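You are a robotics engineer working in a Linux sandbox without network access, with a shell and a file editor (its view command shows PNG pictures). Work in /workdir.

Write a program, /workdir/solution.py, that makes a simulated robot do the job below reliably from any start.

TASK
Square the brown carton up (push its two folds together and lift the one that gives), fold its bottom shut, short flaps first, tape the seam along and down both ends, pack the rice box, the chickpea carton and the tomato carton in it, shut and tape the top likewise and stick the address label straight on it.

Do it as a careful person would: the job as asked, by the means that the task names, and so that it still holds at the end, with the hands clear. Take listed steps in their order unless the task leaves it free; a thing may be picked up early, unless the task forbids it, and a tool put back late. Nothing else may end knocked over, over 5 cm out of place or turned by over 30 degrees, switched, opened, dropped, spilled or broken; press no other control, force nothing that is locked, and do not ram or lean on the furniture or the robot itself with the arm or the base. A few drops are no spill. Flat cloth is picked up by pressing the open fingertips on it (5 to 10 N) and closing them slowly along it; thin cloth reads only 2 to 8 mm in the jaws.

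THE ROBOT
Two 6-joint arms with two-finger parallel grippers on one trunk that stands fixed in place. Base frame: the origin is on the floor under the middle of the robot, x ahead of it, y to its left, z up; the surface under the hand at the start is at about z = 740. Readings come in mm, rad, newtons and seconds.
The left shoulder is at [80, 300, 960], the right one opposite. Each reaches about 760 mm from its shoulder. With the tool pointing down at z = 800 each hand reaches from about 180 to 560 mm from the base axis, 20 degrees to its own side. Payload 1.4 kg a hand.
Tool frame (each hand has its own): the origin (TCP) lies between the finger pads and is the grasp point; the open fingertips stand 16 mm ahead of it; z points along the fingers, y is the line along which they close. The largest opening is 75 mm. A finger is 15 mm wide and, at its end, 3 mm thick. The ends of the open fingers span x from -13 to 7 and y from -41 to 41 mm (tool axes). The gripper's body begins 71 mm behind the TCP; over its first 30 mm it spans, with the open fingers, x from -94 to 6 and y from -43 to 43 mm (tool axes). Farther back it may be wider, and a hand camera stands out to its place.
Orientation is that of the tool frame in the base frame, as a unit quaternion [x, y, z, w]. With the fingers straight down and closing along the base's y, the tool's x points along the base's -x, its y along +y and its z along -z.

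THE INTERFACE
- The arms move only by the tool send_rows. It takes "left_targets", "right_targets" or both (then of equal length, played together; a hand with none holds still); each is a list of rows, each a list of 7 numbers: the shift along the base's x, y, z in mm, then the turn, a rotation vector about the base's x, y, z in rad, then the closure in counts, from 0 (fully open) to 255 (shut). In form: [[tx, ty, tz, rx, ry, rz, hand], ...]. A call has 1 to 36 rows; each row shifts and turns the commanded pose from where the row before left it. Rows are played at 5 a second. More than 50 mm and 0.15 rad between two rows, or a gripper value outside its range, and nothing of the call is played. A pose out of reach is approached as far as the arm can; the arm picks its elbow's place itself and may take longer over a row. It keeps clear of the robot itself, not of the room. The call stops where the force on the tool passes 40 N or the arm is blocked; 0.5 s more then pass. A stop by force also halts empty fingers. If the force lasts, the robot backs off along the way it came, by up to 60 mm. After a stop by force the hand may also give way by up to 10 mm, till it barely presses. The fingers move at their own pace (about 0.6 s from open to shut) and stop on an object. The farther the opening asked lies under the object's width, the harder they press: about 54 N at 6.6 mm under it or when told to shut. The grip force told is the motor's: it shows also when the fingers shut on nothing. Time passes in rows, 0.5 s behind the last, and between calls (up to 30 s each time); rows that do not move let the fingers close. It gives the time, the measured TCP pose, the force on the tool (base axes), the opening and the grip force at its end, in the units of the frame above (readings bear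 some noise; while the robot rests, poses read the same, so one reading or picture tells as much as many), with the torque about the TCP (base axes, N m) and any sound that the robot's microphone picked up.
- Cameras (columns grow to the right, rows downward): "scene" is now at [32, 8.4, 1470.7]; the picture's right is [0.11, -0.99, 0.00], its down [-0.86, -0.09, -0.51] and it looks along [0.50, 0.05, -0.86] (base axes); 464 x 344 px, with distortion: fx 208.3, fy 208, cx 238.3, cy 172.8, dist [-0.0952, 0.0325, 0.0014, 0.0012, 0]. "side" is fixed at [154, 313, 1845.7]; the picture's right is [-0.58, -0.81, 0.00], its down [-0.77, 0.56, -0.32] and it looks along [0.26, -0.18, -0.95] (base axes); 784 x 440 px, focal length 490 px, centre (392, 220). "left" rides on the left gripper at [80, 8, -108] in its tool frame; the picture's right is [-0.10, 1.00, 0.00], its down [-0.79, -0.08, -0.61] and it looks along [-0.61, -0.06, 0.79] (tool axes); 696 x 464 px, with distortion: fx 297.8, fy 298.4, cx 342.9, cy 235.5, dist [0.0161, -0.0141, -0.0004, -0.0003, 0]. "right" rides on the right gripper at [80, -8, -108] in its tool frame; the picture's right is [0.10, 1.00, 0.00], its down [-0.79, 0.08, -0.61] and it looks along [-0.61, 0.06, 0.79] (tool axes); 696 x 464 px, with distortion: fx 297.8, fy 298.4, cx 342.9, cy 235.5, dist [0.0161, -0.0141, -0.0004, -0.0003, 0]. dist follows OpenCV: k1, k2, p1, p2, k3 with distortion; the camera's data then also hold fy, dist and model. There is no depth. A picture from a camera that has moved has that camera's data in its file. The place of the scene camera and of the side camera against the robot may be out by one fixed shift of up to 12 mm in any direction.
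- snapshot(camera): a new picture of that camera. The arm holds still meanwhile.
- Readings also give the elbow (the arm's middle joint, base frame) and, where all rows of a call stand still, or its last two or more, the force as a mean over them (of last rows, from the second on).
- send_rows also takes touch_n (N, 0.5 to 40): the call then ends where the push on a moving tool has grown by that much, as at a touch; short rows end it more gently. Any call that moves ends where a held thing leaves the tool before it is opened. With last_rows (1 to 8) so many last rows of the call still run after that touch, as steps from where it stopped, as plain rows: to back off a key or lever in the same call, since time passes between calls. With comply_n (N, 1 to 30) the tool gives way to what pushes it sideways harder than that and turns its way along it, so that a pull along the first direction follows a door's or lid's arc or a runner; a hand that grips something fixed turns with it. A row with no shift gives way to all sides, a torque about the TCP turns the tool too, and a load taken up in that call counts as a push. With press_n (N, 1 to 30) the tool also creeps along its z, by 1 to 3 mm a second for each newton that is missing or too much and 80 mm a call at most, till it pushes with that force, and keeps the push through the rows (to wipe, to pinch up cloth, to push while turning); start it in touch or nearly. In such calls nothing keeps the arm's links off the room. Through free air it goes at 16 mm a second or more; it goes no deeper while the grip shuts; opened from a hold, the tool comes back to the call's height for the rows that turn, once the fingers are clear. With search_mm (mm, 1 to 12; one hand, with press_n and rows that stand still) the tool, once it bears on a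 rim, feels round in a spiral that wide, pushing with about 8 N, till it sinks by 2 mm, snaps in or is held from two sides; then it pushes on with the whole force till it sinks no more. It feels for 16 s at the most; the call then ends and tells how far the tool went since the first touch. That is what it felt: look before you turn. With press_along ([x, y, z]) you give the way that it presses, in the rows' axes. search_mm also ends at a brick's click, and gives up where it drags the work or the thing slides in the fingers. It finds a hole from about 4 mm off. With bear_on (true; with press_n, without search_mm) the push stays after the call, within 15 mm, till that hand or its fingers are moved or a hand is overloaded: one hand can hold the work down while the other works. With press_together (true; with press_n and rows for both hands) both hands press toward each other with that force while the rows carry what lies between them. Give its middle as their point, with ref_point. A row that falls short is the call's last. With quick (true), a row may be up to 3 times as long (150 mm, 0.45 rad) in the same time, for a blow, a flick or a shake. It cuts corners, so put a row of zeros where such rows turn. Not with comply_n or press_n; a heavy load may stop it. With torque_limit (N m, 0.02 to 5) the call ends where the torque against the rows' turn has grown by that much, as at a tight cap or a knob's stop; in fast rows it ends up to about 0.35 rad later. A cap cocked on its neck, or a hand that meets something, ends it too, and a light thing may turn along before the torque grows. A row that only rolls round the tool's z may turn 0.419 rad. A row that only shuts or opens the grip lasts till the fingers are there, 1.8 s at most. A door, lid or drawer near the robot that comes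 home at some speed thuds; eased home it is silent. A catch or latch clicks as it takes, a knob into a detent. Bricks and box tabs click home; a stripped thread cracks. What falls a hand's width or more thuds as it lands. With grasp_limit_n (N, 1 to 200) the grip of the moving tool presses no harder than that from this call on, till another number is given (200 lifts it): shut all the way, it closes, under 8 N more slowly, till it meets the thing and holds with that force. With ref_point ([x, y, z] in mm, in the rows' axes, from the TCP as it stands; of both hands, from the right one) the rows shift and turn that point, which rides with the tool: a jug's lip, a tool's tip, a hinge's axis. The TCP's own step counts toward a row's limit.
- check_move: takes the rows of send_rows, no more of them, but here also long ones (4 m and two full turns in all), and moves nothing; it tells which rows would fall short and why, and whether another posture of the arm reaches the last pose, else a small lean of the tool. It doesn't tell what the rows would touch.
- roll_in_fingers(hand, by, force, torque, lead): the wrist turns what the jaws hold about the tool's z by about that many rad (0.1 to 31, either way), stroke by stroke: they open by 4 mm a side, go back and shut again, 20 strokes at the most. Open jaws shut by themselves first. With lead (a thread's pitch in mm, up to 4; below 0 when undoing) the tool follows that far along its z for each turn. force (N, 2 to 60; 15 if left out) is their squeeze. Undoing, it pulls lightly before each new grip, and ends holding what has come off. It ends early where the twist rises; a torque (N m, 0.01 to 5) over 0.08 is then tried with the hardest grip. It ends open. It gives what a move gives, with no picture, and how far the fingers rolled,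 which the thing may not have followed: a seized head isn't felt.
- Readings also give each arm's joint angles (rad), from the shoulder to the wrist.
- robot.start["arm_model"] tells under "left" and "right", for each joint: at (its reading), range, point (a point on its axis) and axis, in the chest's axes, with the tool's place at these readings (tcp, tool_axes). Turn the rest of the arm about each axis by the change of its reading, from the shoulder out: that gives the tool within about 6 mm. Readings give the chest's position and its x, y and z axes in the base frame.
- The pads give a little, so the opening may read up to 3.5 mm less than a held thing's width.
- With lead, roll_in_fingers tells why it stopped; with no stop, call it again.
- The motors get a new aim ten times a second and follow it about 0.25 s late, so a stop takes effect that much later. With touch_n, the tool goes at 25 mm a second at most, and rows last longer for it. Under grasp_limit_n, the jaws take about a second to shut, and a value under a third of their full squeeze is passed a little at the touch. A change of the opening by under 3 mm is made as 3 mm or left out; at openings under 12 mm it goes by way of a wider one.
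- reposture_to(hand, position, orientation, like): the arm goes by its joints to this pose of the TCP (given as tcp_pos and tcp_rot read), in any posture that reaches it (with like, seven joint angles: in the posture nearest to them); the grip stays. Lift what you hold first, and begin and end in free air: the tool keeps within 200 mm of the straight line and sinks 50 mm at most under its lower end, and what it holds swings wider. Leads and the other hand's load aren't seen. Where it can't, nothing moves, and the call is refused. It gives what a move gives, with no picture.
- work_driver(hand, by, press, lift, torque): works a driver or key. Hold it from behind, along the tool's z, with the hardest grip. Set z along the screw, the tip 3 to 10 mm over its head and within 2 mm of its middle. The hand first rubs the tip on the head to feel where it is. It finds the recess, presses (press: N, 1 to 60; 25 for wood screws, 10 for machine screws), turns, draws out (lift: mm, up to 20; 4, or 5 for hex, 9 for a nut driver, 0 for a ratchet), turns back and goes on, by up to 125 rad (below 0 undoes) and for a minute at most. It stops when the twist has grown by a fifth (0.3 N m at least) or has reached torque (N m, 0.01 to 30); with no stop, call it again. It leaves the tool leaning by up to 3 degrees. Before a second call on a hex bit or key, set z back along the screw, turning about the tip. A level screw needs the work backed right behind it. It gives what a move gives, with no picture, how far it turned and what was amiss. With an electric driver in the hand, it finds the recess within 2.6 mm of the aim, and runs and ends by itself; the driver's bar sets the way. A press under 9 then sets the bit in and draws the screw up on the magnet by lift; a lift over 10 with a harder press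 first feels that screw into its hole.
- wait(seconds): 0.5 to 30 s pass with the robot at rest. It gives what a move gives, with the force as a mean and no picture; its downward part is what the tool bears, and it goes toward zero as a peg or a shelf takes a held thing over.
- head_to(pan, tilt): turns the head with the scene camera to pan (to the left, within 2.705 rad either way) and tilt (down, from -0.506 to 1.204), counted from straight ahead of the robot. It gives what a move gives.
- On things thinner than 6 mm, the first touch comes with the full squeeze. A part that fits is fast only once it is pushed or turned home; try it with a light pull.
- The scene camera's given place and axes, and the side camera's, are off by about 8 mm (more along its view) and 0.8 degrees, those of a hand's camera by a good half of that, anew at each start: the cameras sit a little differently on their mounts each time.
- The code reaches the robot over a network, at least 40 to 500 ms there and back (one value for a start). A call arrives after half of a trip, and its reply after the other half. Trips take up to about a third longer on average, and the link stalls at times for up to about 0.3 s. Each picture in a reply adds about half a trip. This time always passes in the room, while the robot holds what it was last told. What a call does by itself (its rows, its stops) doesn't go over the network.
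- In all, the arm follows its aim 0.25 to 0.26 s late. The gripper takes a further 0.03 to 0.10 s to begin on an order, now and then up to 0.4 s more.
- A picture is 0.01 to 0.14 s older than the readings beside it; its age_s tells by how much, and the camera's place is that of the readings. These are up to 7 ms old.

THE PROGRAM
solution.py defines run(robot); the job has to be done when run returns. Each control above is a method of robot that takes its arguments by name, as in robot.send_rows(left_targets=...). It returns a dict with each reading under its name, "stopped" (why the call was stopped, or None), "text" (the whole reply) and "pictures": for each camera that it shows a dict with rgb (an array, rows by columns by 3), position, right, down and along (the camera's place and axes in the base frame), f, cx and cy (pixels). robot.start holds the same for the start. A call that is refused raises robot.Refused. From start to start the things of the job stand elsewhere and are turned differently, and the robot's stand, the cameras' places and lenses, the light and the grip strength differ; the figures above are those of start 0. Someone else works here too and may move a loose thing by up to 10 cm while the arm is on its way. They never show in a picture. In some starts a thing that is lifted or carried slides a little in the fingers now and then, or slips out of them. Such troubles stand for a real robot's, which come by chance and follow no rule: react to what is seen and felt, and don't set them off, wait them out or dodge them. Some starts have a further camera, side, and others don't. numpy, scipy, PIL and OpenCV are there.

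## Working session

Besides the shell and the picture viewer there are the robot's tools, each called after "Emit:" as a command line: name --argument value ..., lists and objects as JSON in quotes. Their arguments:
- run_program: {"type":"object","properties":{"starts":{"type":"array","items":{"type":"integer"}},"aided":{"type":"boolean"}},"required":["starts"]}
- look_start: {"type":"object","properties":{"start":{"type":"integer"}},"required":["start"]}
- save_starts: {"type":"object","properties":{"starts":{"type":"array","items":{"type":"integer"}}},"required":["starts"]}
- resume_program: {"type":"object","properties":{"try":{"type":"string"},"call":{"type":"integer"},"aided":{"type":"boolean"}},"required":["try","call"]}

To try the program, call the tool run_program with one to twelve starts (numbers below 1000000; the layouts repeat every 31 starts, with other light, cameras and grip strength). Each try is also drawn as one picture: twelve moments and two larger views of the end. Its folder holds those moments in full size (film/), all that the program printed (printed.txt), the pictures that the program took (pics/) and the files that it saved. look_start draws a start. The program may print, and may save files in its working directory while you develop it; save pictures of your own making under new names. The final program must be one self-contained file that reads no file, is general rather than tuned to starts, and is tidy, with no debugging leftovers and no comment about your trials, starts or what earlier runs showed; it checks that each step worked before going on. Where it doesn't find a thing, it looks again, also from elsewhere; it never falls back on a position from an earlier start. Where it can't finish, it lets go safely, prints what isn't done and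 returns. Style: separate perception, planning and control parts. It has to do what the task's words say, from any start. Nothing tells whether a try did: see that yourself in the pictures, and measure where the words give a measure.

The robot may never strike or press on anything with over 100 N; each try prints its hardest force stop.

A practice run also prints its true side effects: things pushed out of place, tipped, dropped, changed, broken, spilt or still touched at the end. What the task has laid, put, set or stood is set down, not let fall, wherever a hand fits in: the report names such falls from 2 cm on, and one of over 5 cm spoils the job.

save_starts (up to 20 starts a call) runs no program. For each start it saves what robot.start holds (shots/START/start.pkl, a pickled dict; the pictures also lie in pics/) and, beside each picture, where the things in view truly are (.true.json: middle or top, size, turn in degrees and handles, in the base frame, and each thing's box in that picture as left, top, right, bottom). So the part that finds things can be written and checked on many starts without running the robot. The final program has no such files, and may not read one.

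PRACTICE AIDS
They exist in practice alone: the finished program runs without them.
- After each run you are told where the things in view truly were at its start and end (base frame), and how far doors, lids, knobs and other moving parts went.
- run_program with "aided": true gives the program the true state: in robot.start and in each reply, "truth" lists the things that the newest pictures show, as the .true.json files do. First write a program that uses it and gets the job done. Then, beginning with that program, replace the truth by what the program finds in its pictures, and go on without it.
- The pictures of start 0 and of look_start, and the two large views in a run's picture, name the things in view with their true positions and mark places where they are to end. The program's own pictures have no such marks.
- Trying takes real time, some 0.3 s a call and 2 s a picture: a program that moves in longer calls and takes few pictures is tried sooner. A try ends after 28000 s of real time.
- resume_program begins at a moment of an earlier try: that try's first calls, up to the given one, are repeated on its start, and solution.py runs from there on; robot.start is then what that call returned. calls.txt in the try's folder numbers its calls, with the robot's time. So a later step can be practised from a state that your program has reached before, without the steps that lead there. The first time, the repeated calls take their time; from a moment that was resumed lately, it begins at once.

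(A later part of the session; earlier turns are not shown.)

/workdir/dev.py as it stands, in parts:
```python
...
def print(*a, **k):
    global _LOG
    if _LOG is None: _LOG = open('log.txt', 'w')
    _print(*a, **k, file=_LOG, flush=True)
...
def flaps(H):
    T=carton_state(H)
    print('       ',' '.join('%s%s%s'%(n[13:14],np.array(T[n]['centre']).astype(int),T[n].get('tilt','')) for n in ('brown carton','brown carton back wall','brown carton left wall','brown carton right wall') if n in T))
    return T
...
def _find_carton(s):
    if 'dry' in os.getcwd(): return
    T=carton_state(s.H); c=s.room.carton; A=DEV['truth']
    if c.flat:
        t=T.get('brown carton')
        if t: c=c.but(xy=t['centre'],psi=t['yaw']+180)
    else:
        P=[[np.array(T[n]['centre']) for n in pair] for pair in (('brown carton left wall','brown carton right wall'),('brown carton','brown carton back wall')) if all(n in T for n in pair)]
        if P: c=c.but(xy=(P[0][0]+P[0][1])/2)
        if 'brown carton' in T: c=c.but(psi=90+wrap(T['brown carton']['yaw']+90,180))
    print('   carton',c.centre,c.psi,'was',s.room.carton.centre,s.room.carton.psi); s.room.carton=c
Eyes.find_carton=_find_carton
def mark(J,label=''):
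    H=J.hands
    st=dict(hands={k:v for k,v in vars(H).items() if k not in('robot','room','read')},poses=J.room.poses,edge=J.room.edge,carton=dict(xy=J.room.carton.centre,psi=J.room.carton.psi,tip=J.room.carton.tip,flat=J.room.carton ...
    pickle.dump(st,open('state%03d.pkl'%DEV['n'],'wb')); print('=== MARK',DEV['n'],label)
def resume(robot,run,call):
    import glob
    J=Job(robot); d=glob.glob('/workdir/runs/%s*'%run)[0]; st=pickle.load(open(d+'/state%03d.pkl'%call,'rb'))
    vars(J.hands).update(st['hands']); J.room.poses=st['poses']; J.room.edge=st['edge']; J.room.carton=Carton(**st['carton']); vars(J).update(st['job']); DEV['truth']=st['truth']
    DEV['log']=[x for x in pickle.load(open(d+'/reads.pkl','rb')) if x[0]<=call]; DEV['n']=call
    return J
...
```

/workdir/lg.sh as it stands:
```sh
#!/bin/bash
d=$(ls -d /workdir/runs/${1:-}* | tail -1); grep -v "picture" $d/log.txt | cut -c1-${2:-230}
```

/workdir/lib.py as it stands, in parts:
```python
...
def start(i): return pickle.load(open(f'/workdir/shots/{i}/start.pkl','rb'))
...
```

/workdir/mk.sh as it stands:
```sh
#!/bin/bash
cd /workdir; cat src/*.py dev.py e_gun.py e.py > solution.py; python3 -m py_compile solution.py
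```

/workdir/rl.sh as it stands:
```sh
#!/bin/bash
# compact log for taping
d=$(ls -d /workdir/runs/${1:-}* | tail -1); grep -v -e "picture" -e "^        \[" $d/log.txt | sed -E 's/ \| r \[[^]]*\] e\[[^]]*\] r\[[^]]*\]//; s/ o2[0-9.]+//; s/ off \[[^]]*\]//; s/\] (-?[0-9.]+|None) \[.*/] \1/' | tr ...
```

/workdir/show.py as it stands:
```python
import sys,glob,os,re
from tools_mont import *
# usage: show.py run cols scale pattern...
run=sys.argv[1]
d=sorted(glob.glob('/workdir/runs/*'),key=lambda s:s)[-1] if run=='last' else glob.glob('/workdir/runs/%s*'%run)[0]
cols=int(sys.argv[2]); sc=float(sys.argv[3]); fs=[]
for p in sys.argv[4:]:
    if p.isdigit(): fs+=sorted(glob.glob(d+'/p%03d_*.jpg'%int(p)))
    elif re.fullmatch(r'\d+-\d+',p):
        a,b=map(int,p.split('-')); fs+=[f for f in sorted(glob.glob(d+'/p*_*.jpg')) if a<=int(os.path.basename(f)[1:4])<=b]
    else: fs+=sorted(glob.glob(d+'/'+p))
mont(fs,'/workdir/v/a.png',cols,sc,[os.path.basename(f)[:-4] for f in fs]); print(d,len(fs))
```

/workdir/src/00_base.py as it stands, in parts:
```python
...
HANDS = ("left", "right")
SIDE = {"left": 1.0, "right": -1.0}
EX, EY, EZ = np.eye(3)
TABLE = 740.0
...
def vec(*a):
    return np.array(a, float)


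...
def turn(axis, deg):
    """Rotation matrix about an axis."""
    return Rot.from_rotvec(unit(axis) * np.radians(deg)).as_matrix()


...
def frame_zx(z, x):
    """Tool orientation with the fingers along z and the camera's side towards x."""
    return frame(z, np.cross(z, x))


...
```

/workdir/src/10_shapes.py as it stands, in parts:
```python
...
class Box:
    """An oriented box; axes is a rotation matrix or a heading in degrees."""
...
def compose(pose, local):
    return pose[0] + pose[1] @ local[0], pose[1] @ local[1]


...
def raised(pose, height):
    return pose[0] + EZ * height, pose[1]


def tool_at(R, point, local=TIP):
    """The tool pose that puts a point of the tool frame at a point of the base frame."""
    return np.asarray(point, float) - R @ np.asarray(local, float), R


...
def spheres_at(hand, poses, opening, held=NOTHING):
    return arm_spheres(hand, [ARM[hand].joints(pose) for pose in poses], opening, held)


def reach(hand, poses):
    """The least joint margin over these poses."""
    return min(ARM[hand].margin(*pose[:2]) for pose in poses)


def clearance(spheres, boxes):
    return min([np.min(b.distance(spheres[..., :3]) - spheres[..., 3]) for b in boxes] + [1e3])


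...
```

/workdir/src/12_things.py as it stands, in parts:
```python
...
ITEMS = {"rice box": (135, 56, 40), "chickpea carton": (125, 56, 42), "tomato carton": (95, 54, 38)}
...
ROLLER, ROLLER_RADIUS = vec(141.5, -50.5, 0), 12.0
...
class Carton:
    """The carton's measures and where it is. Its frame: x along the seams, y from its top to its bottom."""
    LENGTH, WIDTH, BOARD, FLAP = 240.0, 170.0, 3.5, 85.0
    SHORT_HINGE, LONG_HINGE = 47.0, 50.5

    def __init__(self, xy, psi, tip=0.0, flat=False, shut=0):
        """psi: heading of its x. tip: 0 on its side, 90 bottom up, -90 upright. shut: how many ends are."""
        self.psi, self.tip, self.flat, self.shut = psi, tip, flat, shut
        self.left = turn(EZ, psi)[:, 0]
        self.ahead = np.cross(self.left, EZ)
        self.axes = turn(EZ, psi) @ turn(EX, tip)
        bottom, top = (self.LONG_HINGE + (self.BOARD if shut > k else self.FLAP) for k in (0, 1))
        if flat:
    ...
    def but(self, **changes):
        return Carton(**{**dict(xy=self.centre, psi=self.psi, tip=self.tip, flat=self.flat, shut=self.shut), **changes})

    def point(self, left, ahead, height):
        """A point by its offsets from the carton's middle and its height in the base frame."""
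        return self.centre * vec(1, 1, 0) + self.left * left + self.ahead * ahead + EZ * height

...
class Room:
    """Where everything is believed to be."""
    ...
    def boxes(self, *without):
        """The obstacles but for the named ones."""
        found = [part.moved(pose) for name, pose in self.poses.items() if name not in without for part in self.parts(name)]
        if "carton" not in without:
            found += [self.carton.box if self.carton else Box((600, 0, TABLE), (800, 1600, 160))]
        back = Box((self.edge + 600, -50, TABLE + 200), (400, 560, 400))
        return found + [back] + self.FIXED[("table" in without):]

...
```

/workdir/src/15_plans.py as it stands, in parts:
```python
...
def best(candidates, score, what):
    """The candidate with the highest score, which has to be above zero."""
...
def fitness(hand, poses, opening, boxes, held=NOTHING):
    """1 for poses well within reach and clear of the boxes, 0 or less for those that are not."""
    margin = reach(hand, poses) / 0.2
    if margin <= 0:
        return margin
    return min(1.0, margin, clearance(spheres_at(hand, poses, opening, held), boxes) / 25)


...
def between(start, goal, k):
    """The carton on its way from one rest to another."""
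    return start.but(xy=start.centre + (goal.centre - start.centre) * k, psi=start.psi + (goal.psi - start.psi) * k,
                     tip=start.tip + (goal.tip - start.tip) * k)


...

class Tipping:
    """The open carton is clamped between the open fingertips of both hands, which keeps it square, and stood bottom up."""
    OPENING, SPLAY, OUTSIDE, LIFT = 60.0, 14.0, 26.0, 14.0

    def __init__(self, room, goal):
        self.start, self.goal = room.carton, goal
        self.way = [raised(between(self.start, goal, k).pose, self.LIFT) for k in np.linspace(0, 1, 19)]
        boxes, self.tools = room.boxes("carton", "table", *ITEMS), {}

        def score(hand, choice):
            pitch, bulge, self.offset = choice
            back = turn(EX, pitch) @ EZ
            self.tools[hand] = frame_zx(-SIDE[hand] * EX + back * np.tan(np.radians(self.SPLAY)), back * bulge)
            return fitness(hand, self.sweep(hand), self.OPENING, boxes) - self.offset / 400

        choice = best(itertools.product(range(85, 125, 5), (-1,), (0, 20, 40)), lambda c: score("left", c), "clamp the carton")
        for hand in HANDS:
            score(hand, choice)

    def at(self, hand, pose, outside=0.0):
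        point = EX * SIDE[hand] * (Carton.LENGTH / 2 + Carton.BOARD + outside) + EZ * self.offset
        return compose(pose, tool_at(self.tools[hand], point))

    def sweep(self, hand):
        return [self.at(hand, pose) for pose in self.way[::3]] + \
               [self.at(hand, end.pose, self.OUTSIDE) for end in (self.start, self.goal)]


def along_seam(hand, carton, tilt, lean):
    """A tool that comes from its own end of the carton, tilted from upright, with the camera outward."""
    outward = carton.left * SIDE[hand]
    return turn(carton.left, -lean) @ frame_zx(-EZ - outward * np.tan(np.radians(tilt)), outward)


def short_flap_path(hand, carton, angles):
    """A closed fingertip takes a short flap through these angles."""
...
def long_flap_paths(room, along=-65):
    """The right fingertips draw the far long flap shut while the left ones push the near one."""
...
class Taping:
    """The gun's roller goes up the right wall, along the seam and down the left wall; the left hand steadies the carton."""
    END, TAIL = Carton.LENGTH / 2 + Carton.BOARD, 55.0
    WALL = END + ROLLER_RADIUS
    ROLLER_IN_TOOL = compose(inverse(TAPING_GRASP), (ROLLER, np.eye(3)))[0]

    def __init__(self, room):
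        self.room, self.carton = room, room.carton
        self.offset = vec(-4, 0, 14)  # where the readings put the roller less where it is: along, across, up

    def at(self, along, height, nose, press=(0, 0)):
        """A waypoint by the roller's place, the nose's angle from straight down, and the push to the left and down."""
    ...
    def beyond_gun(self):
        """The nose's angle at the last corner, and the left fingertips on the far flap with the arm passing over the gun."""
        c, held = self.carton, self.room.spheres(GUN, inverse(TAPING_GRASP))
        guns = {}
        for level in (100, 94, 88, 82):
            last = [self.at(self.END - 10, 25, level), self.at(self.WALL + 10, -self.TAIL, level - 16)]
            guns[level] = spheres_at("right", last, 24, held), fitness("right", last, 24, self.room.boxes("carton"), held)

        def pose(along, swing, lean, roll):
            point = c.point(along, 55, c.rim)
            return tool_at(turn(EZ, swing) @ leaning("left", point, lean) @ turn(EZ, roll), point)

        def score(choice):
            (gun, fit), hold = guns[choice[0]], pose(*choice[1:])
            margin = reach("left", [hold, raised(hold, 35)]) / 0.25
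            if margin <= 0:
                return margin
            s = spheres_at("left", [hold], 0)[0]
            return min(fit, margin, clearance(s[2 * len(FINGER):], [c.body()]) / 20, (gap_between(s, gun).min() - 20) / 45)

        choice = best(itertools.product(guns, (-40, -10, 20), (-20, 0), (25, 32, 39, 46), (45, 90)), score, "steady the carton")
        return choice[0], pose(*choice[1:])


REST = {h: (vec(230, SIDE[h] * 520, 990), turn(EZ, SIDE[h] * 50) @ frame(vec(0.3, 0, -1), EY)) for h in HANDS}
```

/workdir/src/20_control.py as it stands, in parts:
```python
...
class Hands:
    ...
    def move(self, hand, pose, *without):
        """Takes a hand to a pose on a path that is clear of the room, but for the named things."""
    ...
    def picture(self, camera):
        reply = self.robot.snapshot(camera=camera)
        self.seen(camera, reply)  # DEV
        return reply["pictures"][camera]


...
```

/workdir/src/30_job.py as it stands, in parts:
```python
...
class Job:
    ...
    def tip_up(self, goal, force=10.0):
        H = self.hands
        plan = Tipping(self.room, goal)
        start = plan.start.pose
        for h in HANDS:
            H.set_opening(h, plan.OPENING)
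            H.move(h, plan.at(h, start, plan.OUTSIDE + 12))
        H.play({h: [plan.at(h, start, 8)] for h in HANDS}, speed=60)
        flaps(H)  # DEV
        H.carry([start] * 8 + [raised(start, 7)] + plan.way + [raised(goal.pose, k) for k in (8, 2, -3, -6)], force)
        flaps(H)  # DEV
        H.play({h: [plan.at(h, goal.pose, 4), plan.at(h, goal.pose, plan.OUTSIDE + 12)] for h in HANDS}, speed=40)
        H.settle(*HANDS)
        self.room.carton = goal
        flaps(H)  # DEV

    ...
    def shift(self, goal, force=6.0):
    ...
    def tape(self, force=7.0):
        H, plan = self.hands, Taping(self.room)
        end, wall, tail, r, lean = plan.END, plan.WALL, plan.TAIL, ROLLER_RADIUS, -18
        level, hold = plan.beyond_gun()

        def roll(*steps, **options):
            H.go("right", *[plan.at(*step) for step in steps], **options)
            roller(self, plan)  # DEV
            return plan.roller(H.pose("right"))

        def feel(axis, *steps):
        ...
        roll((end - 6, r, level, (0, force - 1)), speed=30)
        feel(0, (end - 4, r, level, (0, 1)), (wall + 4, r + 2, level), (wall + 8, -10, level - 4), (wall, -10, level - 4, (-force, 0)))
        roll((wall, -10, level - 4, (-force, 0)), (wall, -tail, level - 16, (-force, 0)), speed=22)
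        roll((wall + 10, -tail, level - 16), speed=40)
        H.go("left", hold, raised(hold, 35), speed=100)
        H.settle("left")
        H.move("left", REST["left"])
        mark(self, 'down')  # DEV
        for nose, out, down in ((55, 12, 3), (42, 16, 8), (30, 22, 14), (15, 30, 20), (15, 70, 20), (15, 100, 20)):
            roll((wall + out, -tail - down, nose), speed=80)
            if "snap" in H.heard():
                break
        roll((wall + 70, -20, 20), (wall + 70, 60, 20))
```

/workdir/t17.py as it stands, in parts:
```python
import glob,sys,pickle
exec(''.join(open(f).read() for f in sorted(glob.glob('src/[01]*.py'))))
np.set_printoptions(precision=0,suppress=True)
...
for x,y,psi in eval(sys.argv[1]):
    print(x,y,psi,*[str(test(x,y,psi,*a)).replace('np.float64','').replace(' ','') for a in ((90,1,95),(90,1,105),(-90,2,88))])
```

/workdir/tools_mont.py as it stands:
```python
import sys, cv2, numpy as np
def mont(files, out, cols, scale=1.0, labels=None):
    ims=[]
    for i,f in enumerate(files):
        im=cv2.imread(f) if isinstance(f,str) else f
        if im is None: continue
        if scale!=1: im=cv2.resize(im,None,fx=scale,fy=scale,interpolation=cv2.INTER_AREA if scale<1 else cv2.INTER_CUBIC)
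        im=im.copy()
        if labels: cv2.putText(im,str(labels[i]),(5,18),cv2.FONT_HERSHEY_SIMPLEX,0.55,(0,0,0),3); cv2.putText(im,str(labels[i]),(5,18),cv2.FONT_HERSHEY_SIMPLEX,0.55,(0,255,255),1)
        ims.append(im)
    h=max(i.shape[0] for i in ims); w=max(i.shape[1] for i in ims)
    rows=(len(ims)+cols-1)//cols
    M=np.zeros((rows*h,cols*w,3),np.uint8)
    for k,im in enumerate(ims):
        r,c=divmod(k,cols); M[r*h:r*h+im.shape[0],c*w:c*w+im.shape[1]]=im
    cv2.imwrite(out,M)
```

```bash
cd /workdir && ./rl.sh 045; python3 show.py 045 3 0.7 'p*_right.jpg' 'p*_left.jpg' $(ls runs/045_start20/p*side.jpg | tail -1 | xargs basename)
```

```text
 best steady the carton 0.41 (100, -40, 0, 46, 90)
118 t228.9 F[-1 2 -5] est [-156.6 -1. -55.2] true [-151.2 -2.4 -45.5] | carton [471.0, -91.0, 921.0] -75.0
120 t231.7 F[2 -8 -3] heard: rip est [-132.3 1.6 -52.4] true [-135.1 0.8 -43.9] | carton [472.0, -91.0, 921.0] -75.0
122 t234.7 F[2 -7 -5] heard: rip est [-135.1 0.8 -12.5] true [-134. 0.6 -4.9] | carton [472.0, -91.0, 921.0] -75.0
124 t239.6 F[-1 0 0] heard: rip est [-117.6 -7.1 1.9] true [-112. -8.2 12.4] | carton [472.0, -91.0, 921.0] -75.0
126 t244.2 F[0 0 2] heard: rip, rip est [-42.4 5.8 18.3] true [-43.6 4.2 11.4] | carton [472.0, -91.0, 921.0] -75.0
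128 t246.0 | l [456 -35 1001] e[-0.7 -1.1 -1.2] r[0 0 0] F[1 0 0] o74.9 
129 t251.1 | l [230 520 990] e[1.4 -0.3 1.9] r[0 0 0] F[1 2 1] o74.9 
=== MARK 129 half
130 t258.9 F[-1 -1 2] heard: rip, rip, rip, rip, rip est [95.4 -5.4 15.1] true [89.9 8. 10.7] | carton [471.0, -91.0, 921.0] -75.0
132 t262.1 F[-1 -2 4] est [106.1 -5.5 15.9] true [101.6 11.2 11.1] | carton [471.0, -91.0, 921.0] -75.0
134 t269.1 | l [526 -112 976] e[-0.8 -0.5 0.1] r[0 0 0] F[-2 3 -1] o0.0 
135 t272.3 | l [490 -85 885] e[36.1 -24.9 55.6] r[-7 -13 0] F[-3 2 19] o0.0 heard: rip
=== MARK 136 held
137 t273.5 F[0 -2 2] est [114.4 -4.2 11.5] true [110. 13. 11.5] | carton [475.0, -90.0, 921.0] -75.0
139 t277.0 F[-2 8 -5] heard: rip est [131.2 -5.8 -8.9] true [132.9 10.7 -13.9] | carton [476.0, -93.0, 921.0] -74.0
141 t278.6 F[-2 6 -4] heard: rip est [133.8 -0.6 -45.6] true [128.8 14.8 -48.2] | carton [475.0, -97.0, 921.0] -73.0
143 t280.1 F[-1 -2 -4] est [145. -0.3 -53.7] true [134.3 14.6 -56.3] | carton [475.0, -97.0, 921.0] -73.0
145 t282.1 | l [526 -112 976] e[0.6 0.6 -2.7] r[1 0 0] F[0 0 -1] o0.0 
146 t288.1 | l [230 520 990] e[0.2 -0.7 1.8] r[0 0 0] F[-1 -1 -1] o0.0 
=== MARK 146 down
147 t290.1 F[1 2 -6] est [147.5 -0.7 -58.5] true [136.4 9.7 -63.6] | carton [471.0, -98.0, 921.0] -73.0
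149 t291.5 F[1 3 -5] est [153.3 -0.5 -63.3] true [142.2 7.7 -69.1] | carton [471.0, -98.0, 921.0] -73.0
151 t292.6 F[0 3 -4] est [159. 0.5 -69.2] true [144.9 6. -75.3] | carton [471.0, -99.0, 921.0] -73.0
153 t294.0 F[1 2 -4] est [170.9 1.4 -73.4] true [158.4 2.6 -80.2] | carton [476.0, -122.0, 921.0] -73.0
155 t295.4 F[-1 -3 -3] heard: snap est [208.4 0.8 -74.5] true [193.9 5.6 -81.3] | carton [476.0, -122.0, 921.0] -73.0
157 t297.1 F[0 -2 -5] est [208.7 0.8 58.4] true [197.4 4.9 51.5] | carton [476.0, -122.0, 921.0] -73.0
159 t305.9 F[2 -1 -4] 
160 t309.6 F[-2 3 -5] 
161 t310.8 F[1 0 -3] 
162 t312.2 F[-1 1 -2] TOUCH1r
163 t314.0 F[1 -2 0] o75.0 
164 t315.2 F[-1 1 0] o75.0 
=== MARK 164 taped
see 1.0 0
166 t320.4 | l [372 103 943] e[0.3 -0.1 0. ] r[0 0 0] F[1 0 0] o0.0 
see 1.0 0
168 t328.7 F[3 -1 1] o75.0 
169 t332.1 F[-3 0 0] o75.0 
/workdir/runs/045_start20 3
```

View /workdir/v/a.png

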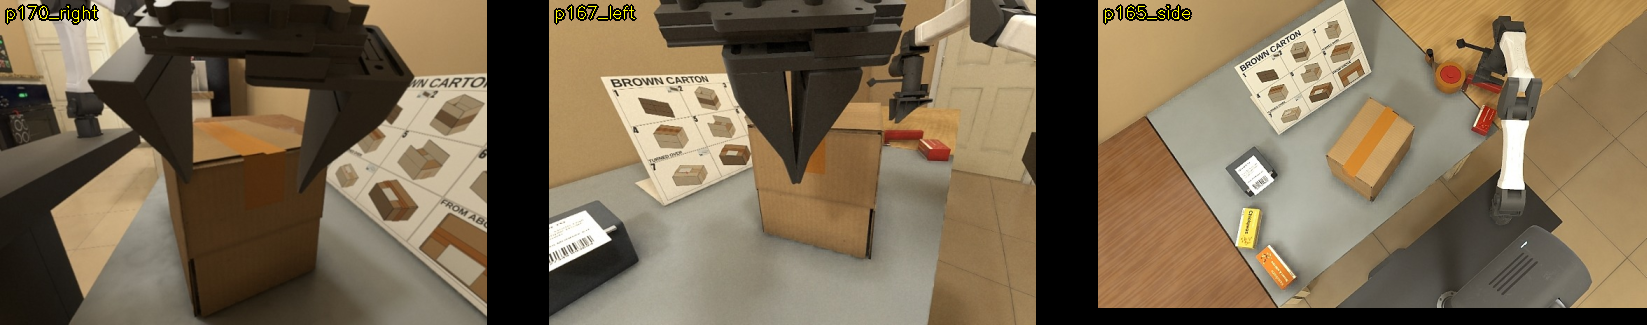

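```bash
cd /workdir
cat > t18.py <<'EOF'
import glob,sys
exec(''.join(open(f).read() for f in sorted(glob.glob('src/[01]*.py'))))
np.set_printoptions(precision=0,suppress=True)
def walls(c):
    h=c.rim+85-TABLE
    return [Box(c.point(s*122,0,TABLE+h/2),(3.5,177,h),c.psi) for s in(1,-1)]+[Box(c.point(0,s*87,TABLE+h/2),(247,3.5,h),c.psi) for s in (1,-1)]
def slot(hand,c,alongs,ahead,z):
    res=[]
    for al,lean,tilt,cam in itertools.product(alongs,range(-15,31,5),(0,4,8),(1,-1)):
        out=c.left*SIDE[hand]
        R=turn(c.left,-tilt)@frame_zx(-EZ-out*np.tan(np.radians(lean)),out*cam)
        p=c.point(al,ahead,z); P=[(p,R),(p+EZ*50,R)]
        m=reach(hand,P)
        if m<0: continue
        S=spheres_at(hand,P,68); W=walls(c)
        res.append((round(min(m/0.2,clearance(S,W[:2])/15),2),al,lean,tilt,cam,round(m,2),round(clearance(S,W[:2])),round(clearance(S,W[2:]))))
    return str(max(res) if res else None).replace('np.float64','').replace(' ','')
for x,y,psi in eval(sys.argv[1]):
    c=Carton((x,y),psi,tip=-90,shut=1)
    print(x,y,psi,slot('left',c,(-35,-25,-15),32,782),slot('left',c,(-35,-25,-15),-32,782),'|',slot('right',c,(-25,-15,-5),0,822))
EOF
python3 t18.py "[(x,y,psi) for psi in (90,105) for x in (430,470) for y in (-20,20,60)]"
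```

```text
430 -20 90 ((0.99),-25,15,8,1,(0.29),15,1) ((0.99),-25,15,8,1,(0.73),15,-13) | ((1.39),-5,-5,8,1,(0.32),21,21)
430 20 90 ((0.99),-25,15,8,1,(0.53),15,1) ((0.99),-25,15,8,1,(0.87),15,-13) | ((0.75),-5,0,8,1,(0.18),11,20)
430 60 90 ((0.99),-25,15,8,1,(0.76),15,1) ((0.99),-25,15,8,1,(0.92),15,-13) | ((0.11),-5,5,8,1,(0.04),2,20)
470 -20 90 ((0.76),-35,25,8,1,(0.19),11,1) ((0.99),-25,15,8,1,(0.46),15,-13) | ((0.75),-5,0,8,1,(0.17),11,20)
470 20 90 ((0.99),-25,15,8,1,(0.22),15,1) ((0.99),-25,15,8,1,(0.72),15,-13) | ((0.11),-5,5,8,1,(0.04),2,20)
470 60 90 ((0.99),-25,15,8,1,(0.43),15,1) ((0.99),-25,15,8,1,(0.84),15,-13) | ((-0.29),-25,25,8,1,(0.45),-4,18)
430 -20 105 ((0.99),-25,15,8,1,(0.27),15,1) ((0.99),-25,15,8,1,(0.59),15,-13) | ((1.44),-15,-10,8,1,(0.38),22,21)
430 20 105 ((0.99),-25,15,8,1,(0.52),15,1) ((0.99),-25,15,8,1,(0.85),15,-13) | ((1.04),-5,-5,8,1,(0.21),21,21)
430 60 105 ((0.99),-25,15,8,1,(0.75),15,1) ((0.99),-25,15,8,1,(0.91),15,-13) | ((0.45),-5,5,0,-1,(0.09),11,25)
470 -20 105 ((0.76),-35,25,8,1,(0.23),11,1) ((0.99),-25,15,8,1,(0.32),15,-13) | ((1.21),-5,0,4,-1,(0.24),18,23)
470 20 105 ((0.99),-25,15,8,1,(0.21),15,1) ((0.99),-25,15,8,1,(0.58),15,-13) | ((0.85),-5,0,4,-1,(0.17),18,23)
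470 60 105 ((0.99),-25,15,8,1,(0.42),15,1) ((0.99),-25,15,8,1,(0.83),15,-13) | ((0.63),-5,5,8,-1,(0.13),11,21)
```

```bash
cd /workdir && cat > t19.py <<'EOF'
import glob,sys,io,contextlib
exec(''.join(open(f).read() for f in sorted(glob.glob('src/[01]*.py'))))
np.set_printoptions(precision=0,suppress=True)
room=Room(); room.edge=400
def T(f):
    o=io.StringIO()
    with contextlib.redirect_stdout(o):
        try: f()
        except Failure: pass
    return ' '.join(l.split(' ')[-1] if 0 else l[l.index(' 0.') if ' 0.' in l else l.index(' 1.') if ' 1.' in l else 20:].replace(' ','') for l in o.getvalue().splitlines())
def stroke(a,b,offs=(0,)):
    res=[]
    for pitch in range(80,130,5):
      for off in offs:
        back=turn(EX,pitch-a.tip)@EZ; back=turn(EX,pitch)@EZ; m=9;fx=999
        for hand in HANDS:
            R=frame_zx(-SIDE[hand]*EX+back*np.tan(np.radians(14)),-back)
            P=[]
            for k in np.linspace(0,1,7):
                c=between(a,b,k); pose=(c.centre+EZ*14,c.axes@turn(EX,-a.tip))
                for o in ((0,26) if k in(0,1) else (0,)): P.append(compose(pose,tool_at(R,EX*SIDE[hand]*(123.5+o)+EZ*off)))
            m=min(m,reach(hand,P)); fx=min(fx,clearance(spheres_at(hand,P,60),Room.FIXED))
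        res.append((round(m,2),pitch,round(fx)))
    return str(max(res)).replace('np.float64','')
for x,y,psi in eval(sys.argv[1]):
    P=Carton((x,y),psi,tip=90); room.carton=P
    m=min(reach(h,short_flap_path(h,P,np.linspace(-22,174,12))) for h in HANDS)
    Q=Carton((x,y),psi,tip=-90,shut=1); m2=min(reach(h,short_flap_path(h,Q,np.linspace(-45,174,12))) for h in HANDS)
    print(x,y,psi,'up',stroke(Carton((460,0),90),P),'from',stroke(P.but(shut=1),Carton((460,0),90,tip=180,shut=1)),'short %.2f %.2f'%(m,m2),'long',T(lambda:long_flap_paths(room)))
EOF
python3 t19.py "[(460,0,90),(440,-40,105),(450,-50,102),(460,-70,105),(440,-60,100)]"
```

```text
460 0 90 up ((0.13), 110, 34) from ((0.13), 120, 16) short 0.50 0.49 long 1.0(0,45,45) 0.15(20,65,-45)
440 -40 105 up ((-0.59), 80, 17) from ((-0.58), 125, 16) short -0.23 -0.17 long 0.98(40,55,0) 0.47(0,45,90)
450 -50 102 up ((-0.48), 80, 23) from ((-0.44), 125, 16) short -0.17 -0.13 long 0.99(40,55,0) 0.48(0,45,90)
460 -70 105 up ((-0.76), 80, 8) from ((-0.79), 125, 16) short -0.49 -0.27 long 0.92(40,55,0) 0.42(0,45,90)
440 -60 100 up ((-0.37), 80, 27) from ((-0.3), 125, 16) short -0.10 -0.13 long 1.0(20,45,45) 0.28(0,55,-45)
```

```bash
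cd /workdir && cat > t19.py <<'EOF'
import glob,sys,io,contextlib
exec(''.join(open(f).read() for f in sorted(glob.glob('src/[01]*.py'))))
np.set_printoptions(precision=0,suppress=True)
def stroke(a,b,op,splays=(14,)):
    res=[]
    for splay,pitch,oy,oz in itertools.product(splays,range(90,130,5),(-24,-12,0,12),(-40,-20,0,20,40)):
        back=turn(EX,pitch-min(a.tip,b.tip))@EZ; m=9;fx=999; hand='left'
        R=frame_zx(-SIDE[hand]*EX+back*np.tan(np.radians(splay)),-back); P=[]
        for k in np.linspace(0,1,7):
            c=between(a,b,k); pose=raised(c.pose,14 if 0<k<1 else 0)
            for o in ((0,26) if k in(0,1) else (0,)): P.append(compose(pose,tool_at(R,EX*SIDE[hand]*(123.5+o)+EZ*oz+EY*oy)))
        m=reach(hand,P)
        if m<0: continue
        fx=clearance(spheres_at(hand,P,op),Room.FIXED); e=47-abs(oy)-abs(R[1,1])*op/2
        res.append((round(min(m/0.3,fx/30,e/25),2),round(m,2),round(fx),round(e),'|',splay,pitch,oy,oz))
    return str(max(res) if res else None).replace('np.float64','')
for x in (440,470,500):
  for t0,t1,shut,op in ((0,90,0,60),(90,180,1,26),(180,270,1,26),(90,0,1,26),(0,-90,1,26)):
    print(x,t0,t1,stroke(Carton((x,0),90,tip=t0,shut=shut),Carton((x,0),90,tip=t1,shut=shut),op))
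EOF
python3 t19.py
```

```text
440 0 90 ((0.43), (0.13), 36, 22, '|', 14, 115, -12, 20)
440 90 180 ((0.45), (0.14), 24, 24, '|', 14, 125, -12, -20)
440 180 270 ((0.0), (0.04), 0, 22, '|', 14, 95, -24, -40)
440 90 0 ((0.45), (0.14), 20, 17, '|', 14, 120, -24, 0)
440 0 -90 ((0.41), (0.12), 12, 11, '|', 14, 115, -24, 20)
470 0 90 ((0.45), (0.13), 16, 22, '|', 14, 115, -12, 0)
470 90 180 ((0.45), (0.13), 27, 12, '|', 14, 120, -24, -20)
470 180 270 ((0.06), (0.02), 2, 23, '|', 14, 90, -24, -40)
470 90 0 ((0.45), (0.14), 23, 18, '|', 14, 115, -24, 0)
470 0 -90 ((0.41), (0.12), 16, 11, '|', 14, 110, -24, 20)
500 0 90 ((0.44), (0.13), 30, 18, '|', 14, 100, -24, 20)
500 90 180 ((0.44), (0.13), 28, 11, '|', 14, 115, -24, -20)
500 180 270 ((0.06), (0.12), 2, 23, '|', 14, 90, -24, -40)
500 90 0 ((0.44), (0.13), 32, 21, '|', 14, 100, -24, 20)
500 0 -90 ((0.41), (0.12), 25, 10, '|', 14, 100, -24, 20)
```

```bash
cd /workdir && python3 - <<'EOF'
s=open('t19.py').read()
s=s.replace("def stroke(a,b,op,splays=(14,)):","def stroke(a,b,op,splays,bulge):").replace(",-back); P=[]",",bulge*back); P=[]").replace("range(90,130,5)","range(90,150,10)").replace("(-24,-12,0,12),(-40,-20,0,20,40)","(-20,-10,0),(-40,-20,0,20,40)")
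s=s[:s.index('for x in (440')]+'''for x in (460,):
  for t0,t1,shut,op in ((90,180,1,26),(180,270,1,26),(90,0,1,26),(0,-90,1,26)):
    for sp,b in (((20,),-1),((20,),1),((30,),1)):
      print(x,t0,t1,b,stroke(Carton((x,0),90,tip=t0,shut=shut),Carton((x,0),90,tip=t1,shut=shut),op,sp,b))
'''
open('t19.py','w').write(s)
EOF
python3 t19.py
```

```text
460 90 180 -1 ((0.74), (0.22), 37, 35, '|', 20, 110, 0, -20)
460 90 180 1 ((0.89), (0.27), 37, 35, '|', 20, 110, 0, 0)
460 90 180 1 ((0.96), (0.29), 42, 35, '|', 30, 110, 0, 20)
460 180 270 -1 ((0.12), (0.18), 4, 25, '|', 20, 100, -20, -40)
460 180 270 1 ((0.52), (0.16), 25, 20, '|', 20, 120, -20, 20)
460 180 270 1 ((0.65), (0.19), 28, 40, '|', 30, 120, 0, 20)
460 90 0 -1 ((0.77), (0.23), 44, 23, '|', 20, 110, -20, 20)
460 90 0 1 ((0.54), (0.16), 58, 23, '|', 20, 110, -20, 0)
460 90 0 1 ((0.46), (0.14), 84, 23, '|', 30, 110, -20, 20)
460 0 -90 -1 ((0.53), (0.23), 16, 15, '|', 20, 110, -20, 0)
460 0 -90 1 ((0.39), (0.12), 17, 15, '|', 20, 110, -20, -20)
460 0 -90 1 ((0.41), (0.12), 22, 15, '|', 30, 110, -20, -40)
```

```bash
cd /workdir && python3 - <<'EOF'
p='/workdir/src/15_plans.py'; s=open(p).read()
a=s.index('class Tipping'); b=s.index('def along_seam')
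s=s[:a]+'''class Tipping:
    """The carton is clamped by its end walls between the open fingertips of both hands and given a quarter turn."""
    OUTSIDE, LIFT = 26.0, 14.0

    def __init__(self, room, goal):
        self.start, self.goal = room.carton, goal
        self.opening, splay, camera = (28.0, 22.0, 1) if goal.shut else (60.0, 14.0, -1)
        self.way = [raised(between(self.start, goal, k).pose, self.LIFT) for k in np.linspace(0, 1, 19)]
        boxes, self.tools = room.boxes("carton", *ITEMS), {}

        def score(hand, choice):
            back, self.spot = turn(EX, choice[0] - self.start.tip) @ EZ, vec(0, *choice[1:])
            R = self.tools[hand] = frame_zx(-SIDE[hand] * EX + back * np.tan(np.radians(splay)), back * camera)
            to_crease = Carton.SHORT_HINGE - abs(self.spot[1]) - abs(R[1, 1]) * self.opening / 2
            return min(fitness(hand, self.sweep(hand), self.opening, boxes), to_crease / 25) - abs(self.spot[2]) / 400

        spots = itertools.product(range(90, 135, 5), (0, -10, -18), (-20, 0, 20, 40))
        choice = best(spots, lambda c: score("left", c), "clamp the carton")
        for hand in HANDS:
            score(hand, choice)

    def at(self, hand, pose, outside=0.0):
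        return compose(pose, tool_at(self.tools[hand], self.spot + EX * SIDE[hand] * (Carton.END + outside)))

    def sweep(self, hand):
        return [self.at(hand, pose) for pose in self.way[::3]] + \\
               [self.at(hand, end.pose, self.OUTSIDE) for end in (self.start, self.goal)]


'''+s[b:]
s=s.replace("    END, TAIL = Carton.LENGTH / 2 + Carton.BOARD, 55.0\n    WALL = END + ROLLER_RADIUS","    WALL, TAIL = Carton.END + ROLLER_RADIUS, 50.0").replace("self.END","Carton.END")
s=s.replace("(Carton.LENGTH / 2 + Carton.BOARD + outside)","(Carton.END + outside)")
open(p,'w').write(s)
p='/workdir/src/12_things.py'; s=open(p).read()
s=s.replace("    SHORT_HINGE, LONG_HINGE = 47.0, 50.5\n","    SHORT_HINGE, LONG_HINGE, END = 47.0, 50.5, 123.5\n")
open(p,'w').write(s)
p='/workdir/src/30_job.py'; s=open(p).read()
s=s.replace("plan.OPENING","plan.opening").replace("plan.END","Carton.END")
a=s.index("        for nose, out, down in")
s=s[:a]+'''        roll((wall + 20, -tail, 50), (wall + 60, -tail + 20, 35), (wall + 60, 70, 20), speed=120)
'''
open(p,'w').write(s)
p='/workdir/dev.py'; s=open(p).read()
s=s.replace("    print('   carton',c.centre","    print('   carton',c.tip,c.centre")
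open(p,'w').write(s)
EOF
cat > e.py <<'EOF'
def exp(robot):
    J=resume(robot,'045_start20',164); H=J.hands; room=J.room
    J.eyes.find_carton()
    J.shift(room.carton.but(xy=(455,0),psi=90))
    J.eyes.find_carton()
    mark(J,'back')
    J.tip_up(room.carton.but(xy=(455,0),psi=90,tip=180))
    J.eyes.find_carton()
    mark(J,'lying')
    J.tip_up(room.carton.but(xy=(450,10),psi=90,tip=270))
    room.carton=room.carton.but(tip=-90)
    J.eyes.find_carton()
    mark(J,'upright')
    for h in HANDS: H.move(h,REST[h])
    H.picture('scene'); flaps(H); mark(J,'rest')
EOF
./mk.sh; python3 dry.py 20 045_start20 164
```

```text
=== MARK 172 back
    best clamp the carton 1.0 (110, 0, 0)
=== MARK 180 lying
    best clamp the carton 0.91 (115, -18, 0)
=== MARK 188 upright
=== MARK 192 rest
calls 28 t 386.79999999999995
```

Emit:
resume_program --try "045_start20" --call 164 --aided true

```text
start 20: the program ran to its end; ended at 396 s after 32 calls; force stops 0; side effects: none; picture: runs/046_start20/film.png
truly, at the start (base frame, mm): brown carton middle [498.0, -26.0, 742.0], turned -85.0 degrees; rice box middle [381.0, 338.0, 760.0], turned 3.0 degrees; brown carton inside top [454.0, -30.0, 828.0], turned -85.0 degrees; chickpea carton middle [424.0, 209.0, 761.0], turned 163.0 degrees; tomato carton middle [335.0, -531.0, 759.0], turned 114.0 degrees; address label middle [658.0, 221.0, 815.0], turned -88.0 degrees; brown carton back bottom flap middle [419.0, -203.0, 752.0], turned to 0.0 degrees (shut 90.0, open 0.0); brown carton front bottom flap middle [405.0, -34.0, 742.0], turned to 0.0 degrees (shut 90.0, open 0.0); brown carton left bottom flap middle [406.0, 2.0, 749.0], turned to 0.0 degrees (shut 90.0, open 0.0); brown carton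 back wall middle [512.0, -195.0, 752.0], turned to 178.0 degrees (shut 90.0, open 0.0); brown carton left wall middle [496.0, 9.0, 749.0], turned to 2.0 degrees (shut 90.0, open 0.0); brown carton left top flap middle [585.0, 16.0, 749.0], turned to 0.0 degrees (shut 90.0, open 0.0); brown carton back top flap middle [606.0, -188.0, 752.0], turned to 0.0 degrees (shut 90.0, open 0.0); label feeder middle [684.0, 222.0, 777.0], turned -88.0 degrees; brown carton front top flap middle [592.0, -19.0, 742.0], turned to 0.0 degrees (shut 90.0, open 0.0); red tape gun middle [556.0, -405.0, 769.0], turned 7.0 degrees
truly, at the end (base frame, mm): brown carton middle [678.0, 30.0, 915.0], turned -100.0 degrees; rice box middle [367.0, 340.0, 760.0], turned 5.0 degrees; chickpea carton middle [538.0, 338.0, 761.0], turned 136.0 degrees; tomato carton middle [335.0, -531.0, 759.0], turned 114.0 degrees; address label middle [658.0, 221.0, 815.0], turned -88.0 degrees; red tape gun middle [511.0, -571.0, 769.0], turned 28.0 degrees
truly, parts that move: brown carton back bottom flap turns from 90 (shut) to 0 (open) degrees: 0 at the start, 0 to 90.4 on the way, 90.2 at the end; brown carton front bottom flap turns from 90 (shut) to 0 (open) degrees: 0 at the start, 0 to 90.3 on the way, 90.1 at the end; brown carton left bottom flap turns from 90 (shut) to 0 (open) degrees: 0 at the start, 0 to 92.9 on the way, 90.4 at the end; brown carton back wall turns from 90 (shut) to 0 (open) degrees: 178 at the start, 92.3 to 178 on the way, 92.3 at the end; brown carton left wall turns from 90 (shut) to 0 (open) degrees: 2 at the start, 2 to 87.7 on the way, 87.7 at the end; brown carton left top flap turns from 90 (shut) to 0 (open) degrees: 0 at the start, 0 to 1.1 on the way,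 1.1 at the end; brown carton back top flap turns from 90 (shut) to 0 (open) degrees: 0 at the start, 0 to 0.6 on the way, 0.6 at the end; brown carton front top flap turns from 90 (shut) to 0 (open) degrees: 0 at the start, -2.6 to 1 on the way, 0.8 at the end
```

```bash
cd /workdir && ./lg.sh 046 200; python3 show.py 046 3 0.55 'p*_side.jpg'
```

```text
     rbf=93 rw=87 | inside [ 478 -125  921] y-73 t | 
   carton 90 [471.5 -94.5 875.5] 107.0 was [471.5 -94.5 875.5] 105.0
166 t320.2 | l [416 72 895] e[0.5 -0. -1. ] r[0 0 0] F[0 0 0] o0.0 
167 t328.3 | r [513 -306 900] e[-1.7 -1.8 -3. ] r[0 0 -1] F[-2 1 -1] o0.0 
168 t330.3 | r [519 -264 895] e[-1.9 -1.3 -2.9] r[0 0 0] F[2 -1 0] o0.0 
169 t331.7 | l [425 42 895] e[-0.7 0.3 1.2] r[0 0 0] F[-1 0 0] o0.0 | r [509 -233 895] e[0.1 -1.5 -0.1] r[0 0 0] F[3 -1 -1] o0.0 
170 t336.7 | l [463 132 888] e[0. 0. 0.] r[0 0 0] F[-2 9 7] o0.0 | r [450 -131 886] e[0. 0. 0.] r[0 0 0] F[-1 -6 1] o0.0 
     bbf=90 bw=92 fbf=90 ftf=-1 lbf=92 ltf=1 lw=87 rbf=92 rw=87 | inside [464   3 921] y-90 t | 
        [377   2 876]90 b[550  -3 876] l[463 121 876] r[ 465 -122  876]
172 t339.1 | l [451 176 895] e[-6.3 -9.6 1.5] r[-2 1 -1] F[-1 0 0] o0.0 | r [451 -176 895] e[-5.8 9.3 4.8] r[3 0 2] F[-1 0 -1] o0.0 
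     bbf=90 bw=92 fbf=90 ftf=0 lbf=92 ltf=1 lw=87 rbf=92 rw=87 | inside [454   2 921] y-88 t | 
        [367  -2 876]90 b[541  -1 876] l[449 120 876] r[ 459 -123  876]
     bbf=90 bw=92 fbf=90 ftf=0 lbf=92 ltf=1 lw=87 rbf=92 rw=87 | inside [454   2 921] y-88 t | 
   carton 90 [454.   -1.5 875.5] 92.0 was [455.    0.  875.5] 90
=== MARK 174 back
    best clamp the carton 1.0 (110, 0, 0)
175 t345.1 | l [441 174 878] e[-0.1 0.5 -0.8] r[0 0 0] F[-1 0 2] o28.1 
176 t350.8 | r [454 -178 878] e[0.3 -0.6 -1.2] r[0 1 0] F[-1 0 0] o28.1 
177 t352.0 | l [442 144 878] e[-0.4 -1.2 1.1] r[0 0 0] F[1 0 -1] o28.1 | r [453 -148 878] e[-0.8 0.8 1. ] r[0 0 0] F[2 0 -2] o28.1 
     bbf=90 bw=92 fbf=90 ftf=0 lbf=92 ltf=1 lw=87 rbf=92 rw=87 | inside [454   2 921] y-88 t | 
        [367  -2 876]90 b[541  -1 876] l[449 120 876] r[ 459 -123  876]
179 t359.0 | l [458 134 825] e[0. 0. 0.] r[0 0 0] F[-1 13 4] o28.1 | r [457 -134 822] e[0. 0. 0.] r[0 0 0] F[0 -13  6] o28.1 
     bbf=90 bw=92 fbf=90 ftf=0 lbf=92 ltf=1 lw=87 rbf=92 rw=87 | inside [436   3 921] y-88 t | 
        [349  -1 876]90 b[523   0 876] l[431 121 876] r[ 441 -122  876]
181 t361.1 | l [457 176 835] e[1.8 -13.4  3.4] r[-4 -1 -1] F[-2 -1 0] o28.1 | r [457 -176 835] e[0.4 14.  6.6] r[4 0 0] F[-3 1 1] o28.1 
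     bbf=90 bw=92 fbf=90 ftf=1 lbf=92 ltf=1 lw=87 rbf=92 rw=87 | inside [428   3 921] y-88 t | 
        [341   0 876]90 b[515   0 876] l[423 122 876] r[ 433 -122  876]
     bbf=90 bw=92 fbf=90 ftf=1 lbf=92 ltf=1 lw=87 rbf=92 rw=87 | inside [428   3 921] y-88 t | 
   carton 180 [428.    0.  828.5] 92.0 was [455.    0.  828.5] 90
=== MARK 183 lying
    best clamp the carton 0.57 (115, -10, -20)
184 t366.5 | l [406 175 851] e[0.9 -0.1 0.6] r[0 0 0] F[0 -1 -1] o28.1 
185 t371.4 | r [418 -176 851] e[0.2 1. 1.4] r[0 0 1] F[-1 -1 1] o28.1 
186 t372.6 | l [407 145 851] e[-1.9 -1.3 0.7] r[0 0 0] F[0 0 0] o28.1 | r [417 -146 851] e[-0.2 -0.3 0.5] r[0 0 0] F[1 -1 0] o28.1 
     bbf=90 bw=92 fbf=90 ftf=1 lbf=92 ltf=1 lw=87 rbf=92 rw=87 | inside [428   3 921] y-88 t | 
        [341   0 876]90 b[515   0 876] l[423 122 876] r[ 433 -122  876]
188 t379.6 | l [476 83 806] e[0. 0. 0.] r[0 0 0] F[-3 -1 1] o28.1 | r [473 -62 804] e[0. 0. 0.] r[0 0 0] F[0 0 0] o28.1 heard: thud
     bbf=90 btf=0 bw=92 ftf=0 lbf=90 ltf=1 lw=87 rbf=90 rtf=0 rw=87 | 
        [678  30 915]180 b[677  24 742] l[699 147 828] r[655 -93 828]
190 t383.2 | l [473 186 810] e[-0.7 -1.  0.1] r[0 0 0] F[-2 -1 0] o28.1 | r [473 -166 810] e[0.1 0.8 0.8] r[0 0 0] F[-2 0 1] o28.1 
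     bbf=90 btf=0 bw=92 ftf=0 lbf=90 ltf=1 lw=87 rbf=90 rtf=0 rw=87 | 
        [678  30 915]180 b[677  24 742] l[699 147 828] r[655 -93 828]
     bbf=90 btf=0 bw=92 ftf=0 lbf=90 ltf=1 lw=87 rbf=90 rtf=0 rw=87 | 
   carton -90 [677.  27. 794.] 80.0 was [450.  10. 794.] 90
=== MARK 192 upright
193 t390.9 | l [230 520 990] e[-0.2 0.6 -0.9] r[0 0 0] F[0 0 -1] o28.1 
194 t396.1 | r [230 -520 990] e[0.2 -0.2 -1.5] r[0 0 0] F[1 -2 -1] o28.1 
      | 
        [678  30 915]180
=== MARK 196 rest
/workdir/runs/046_start20 13
```

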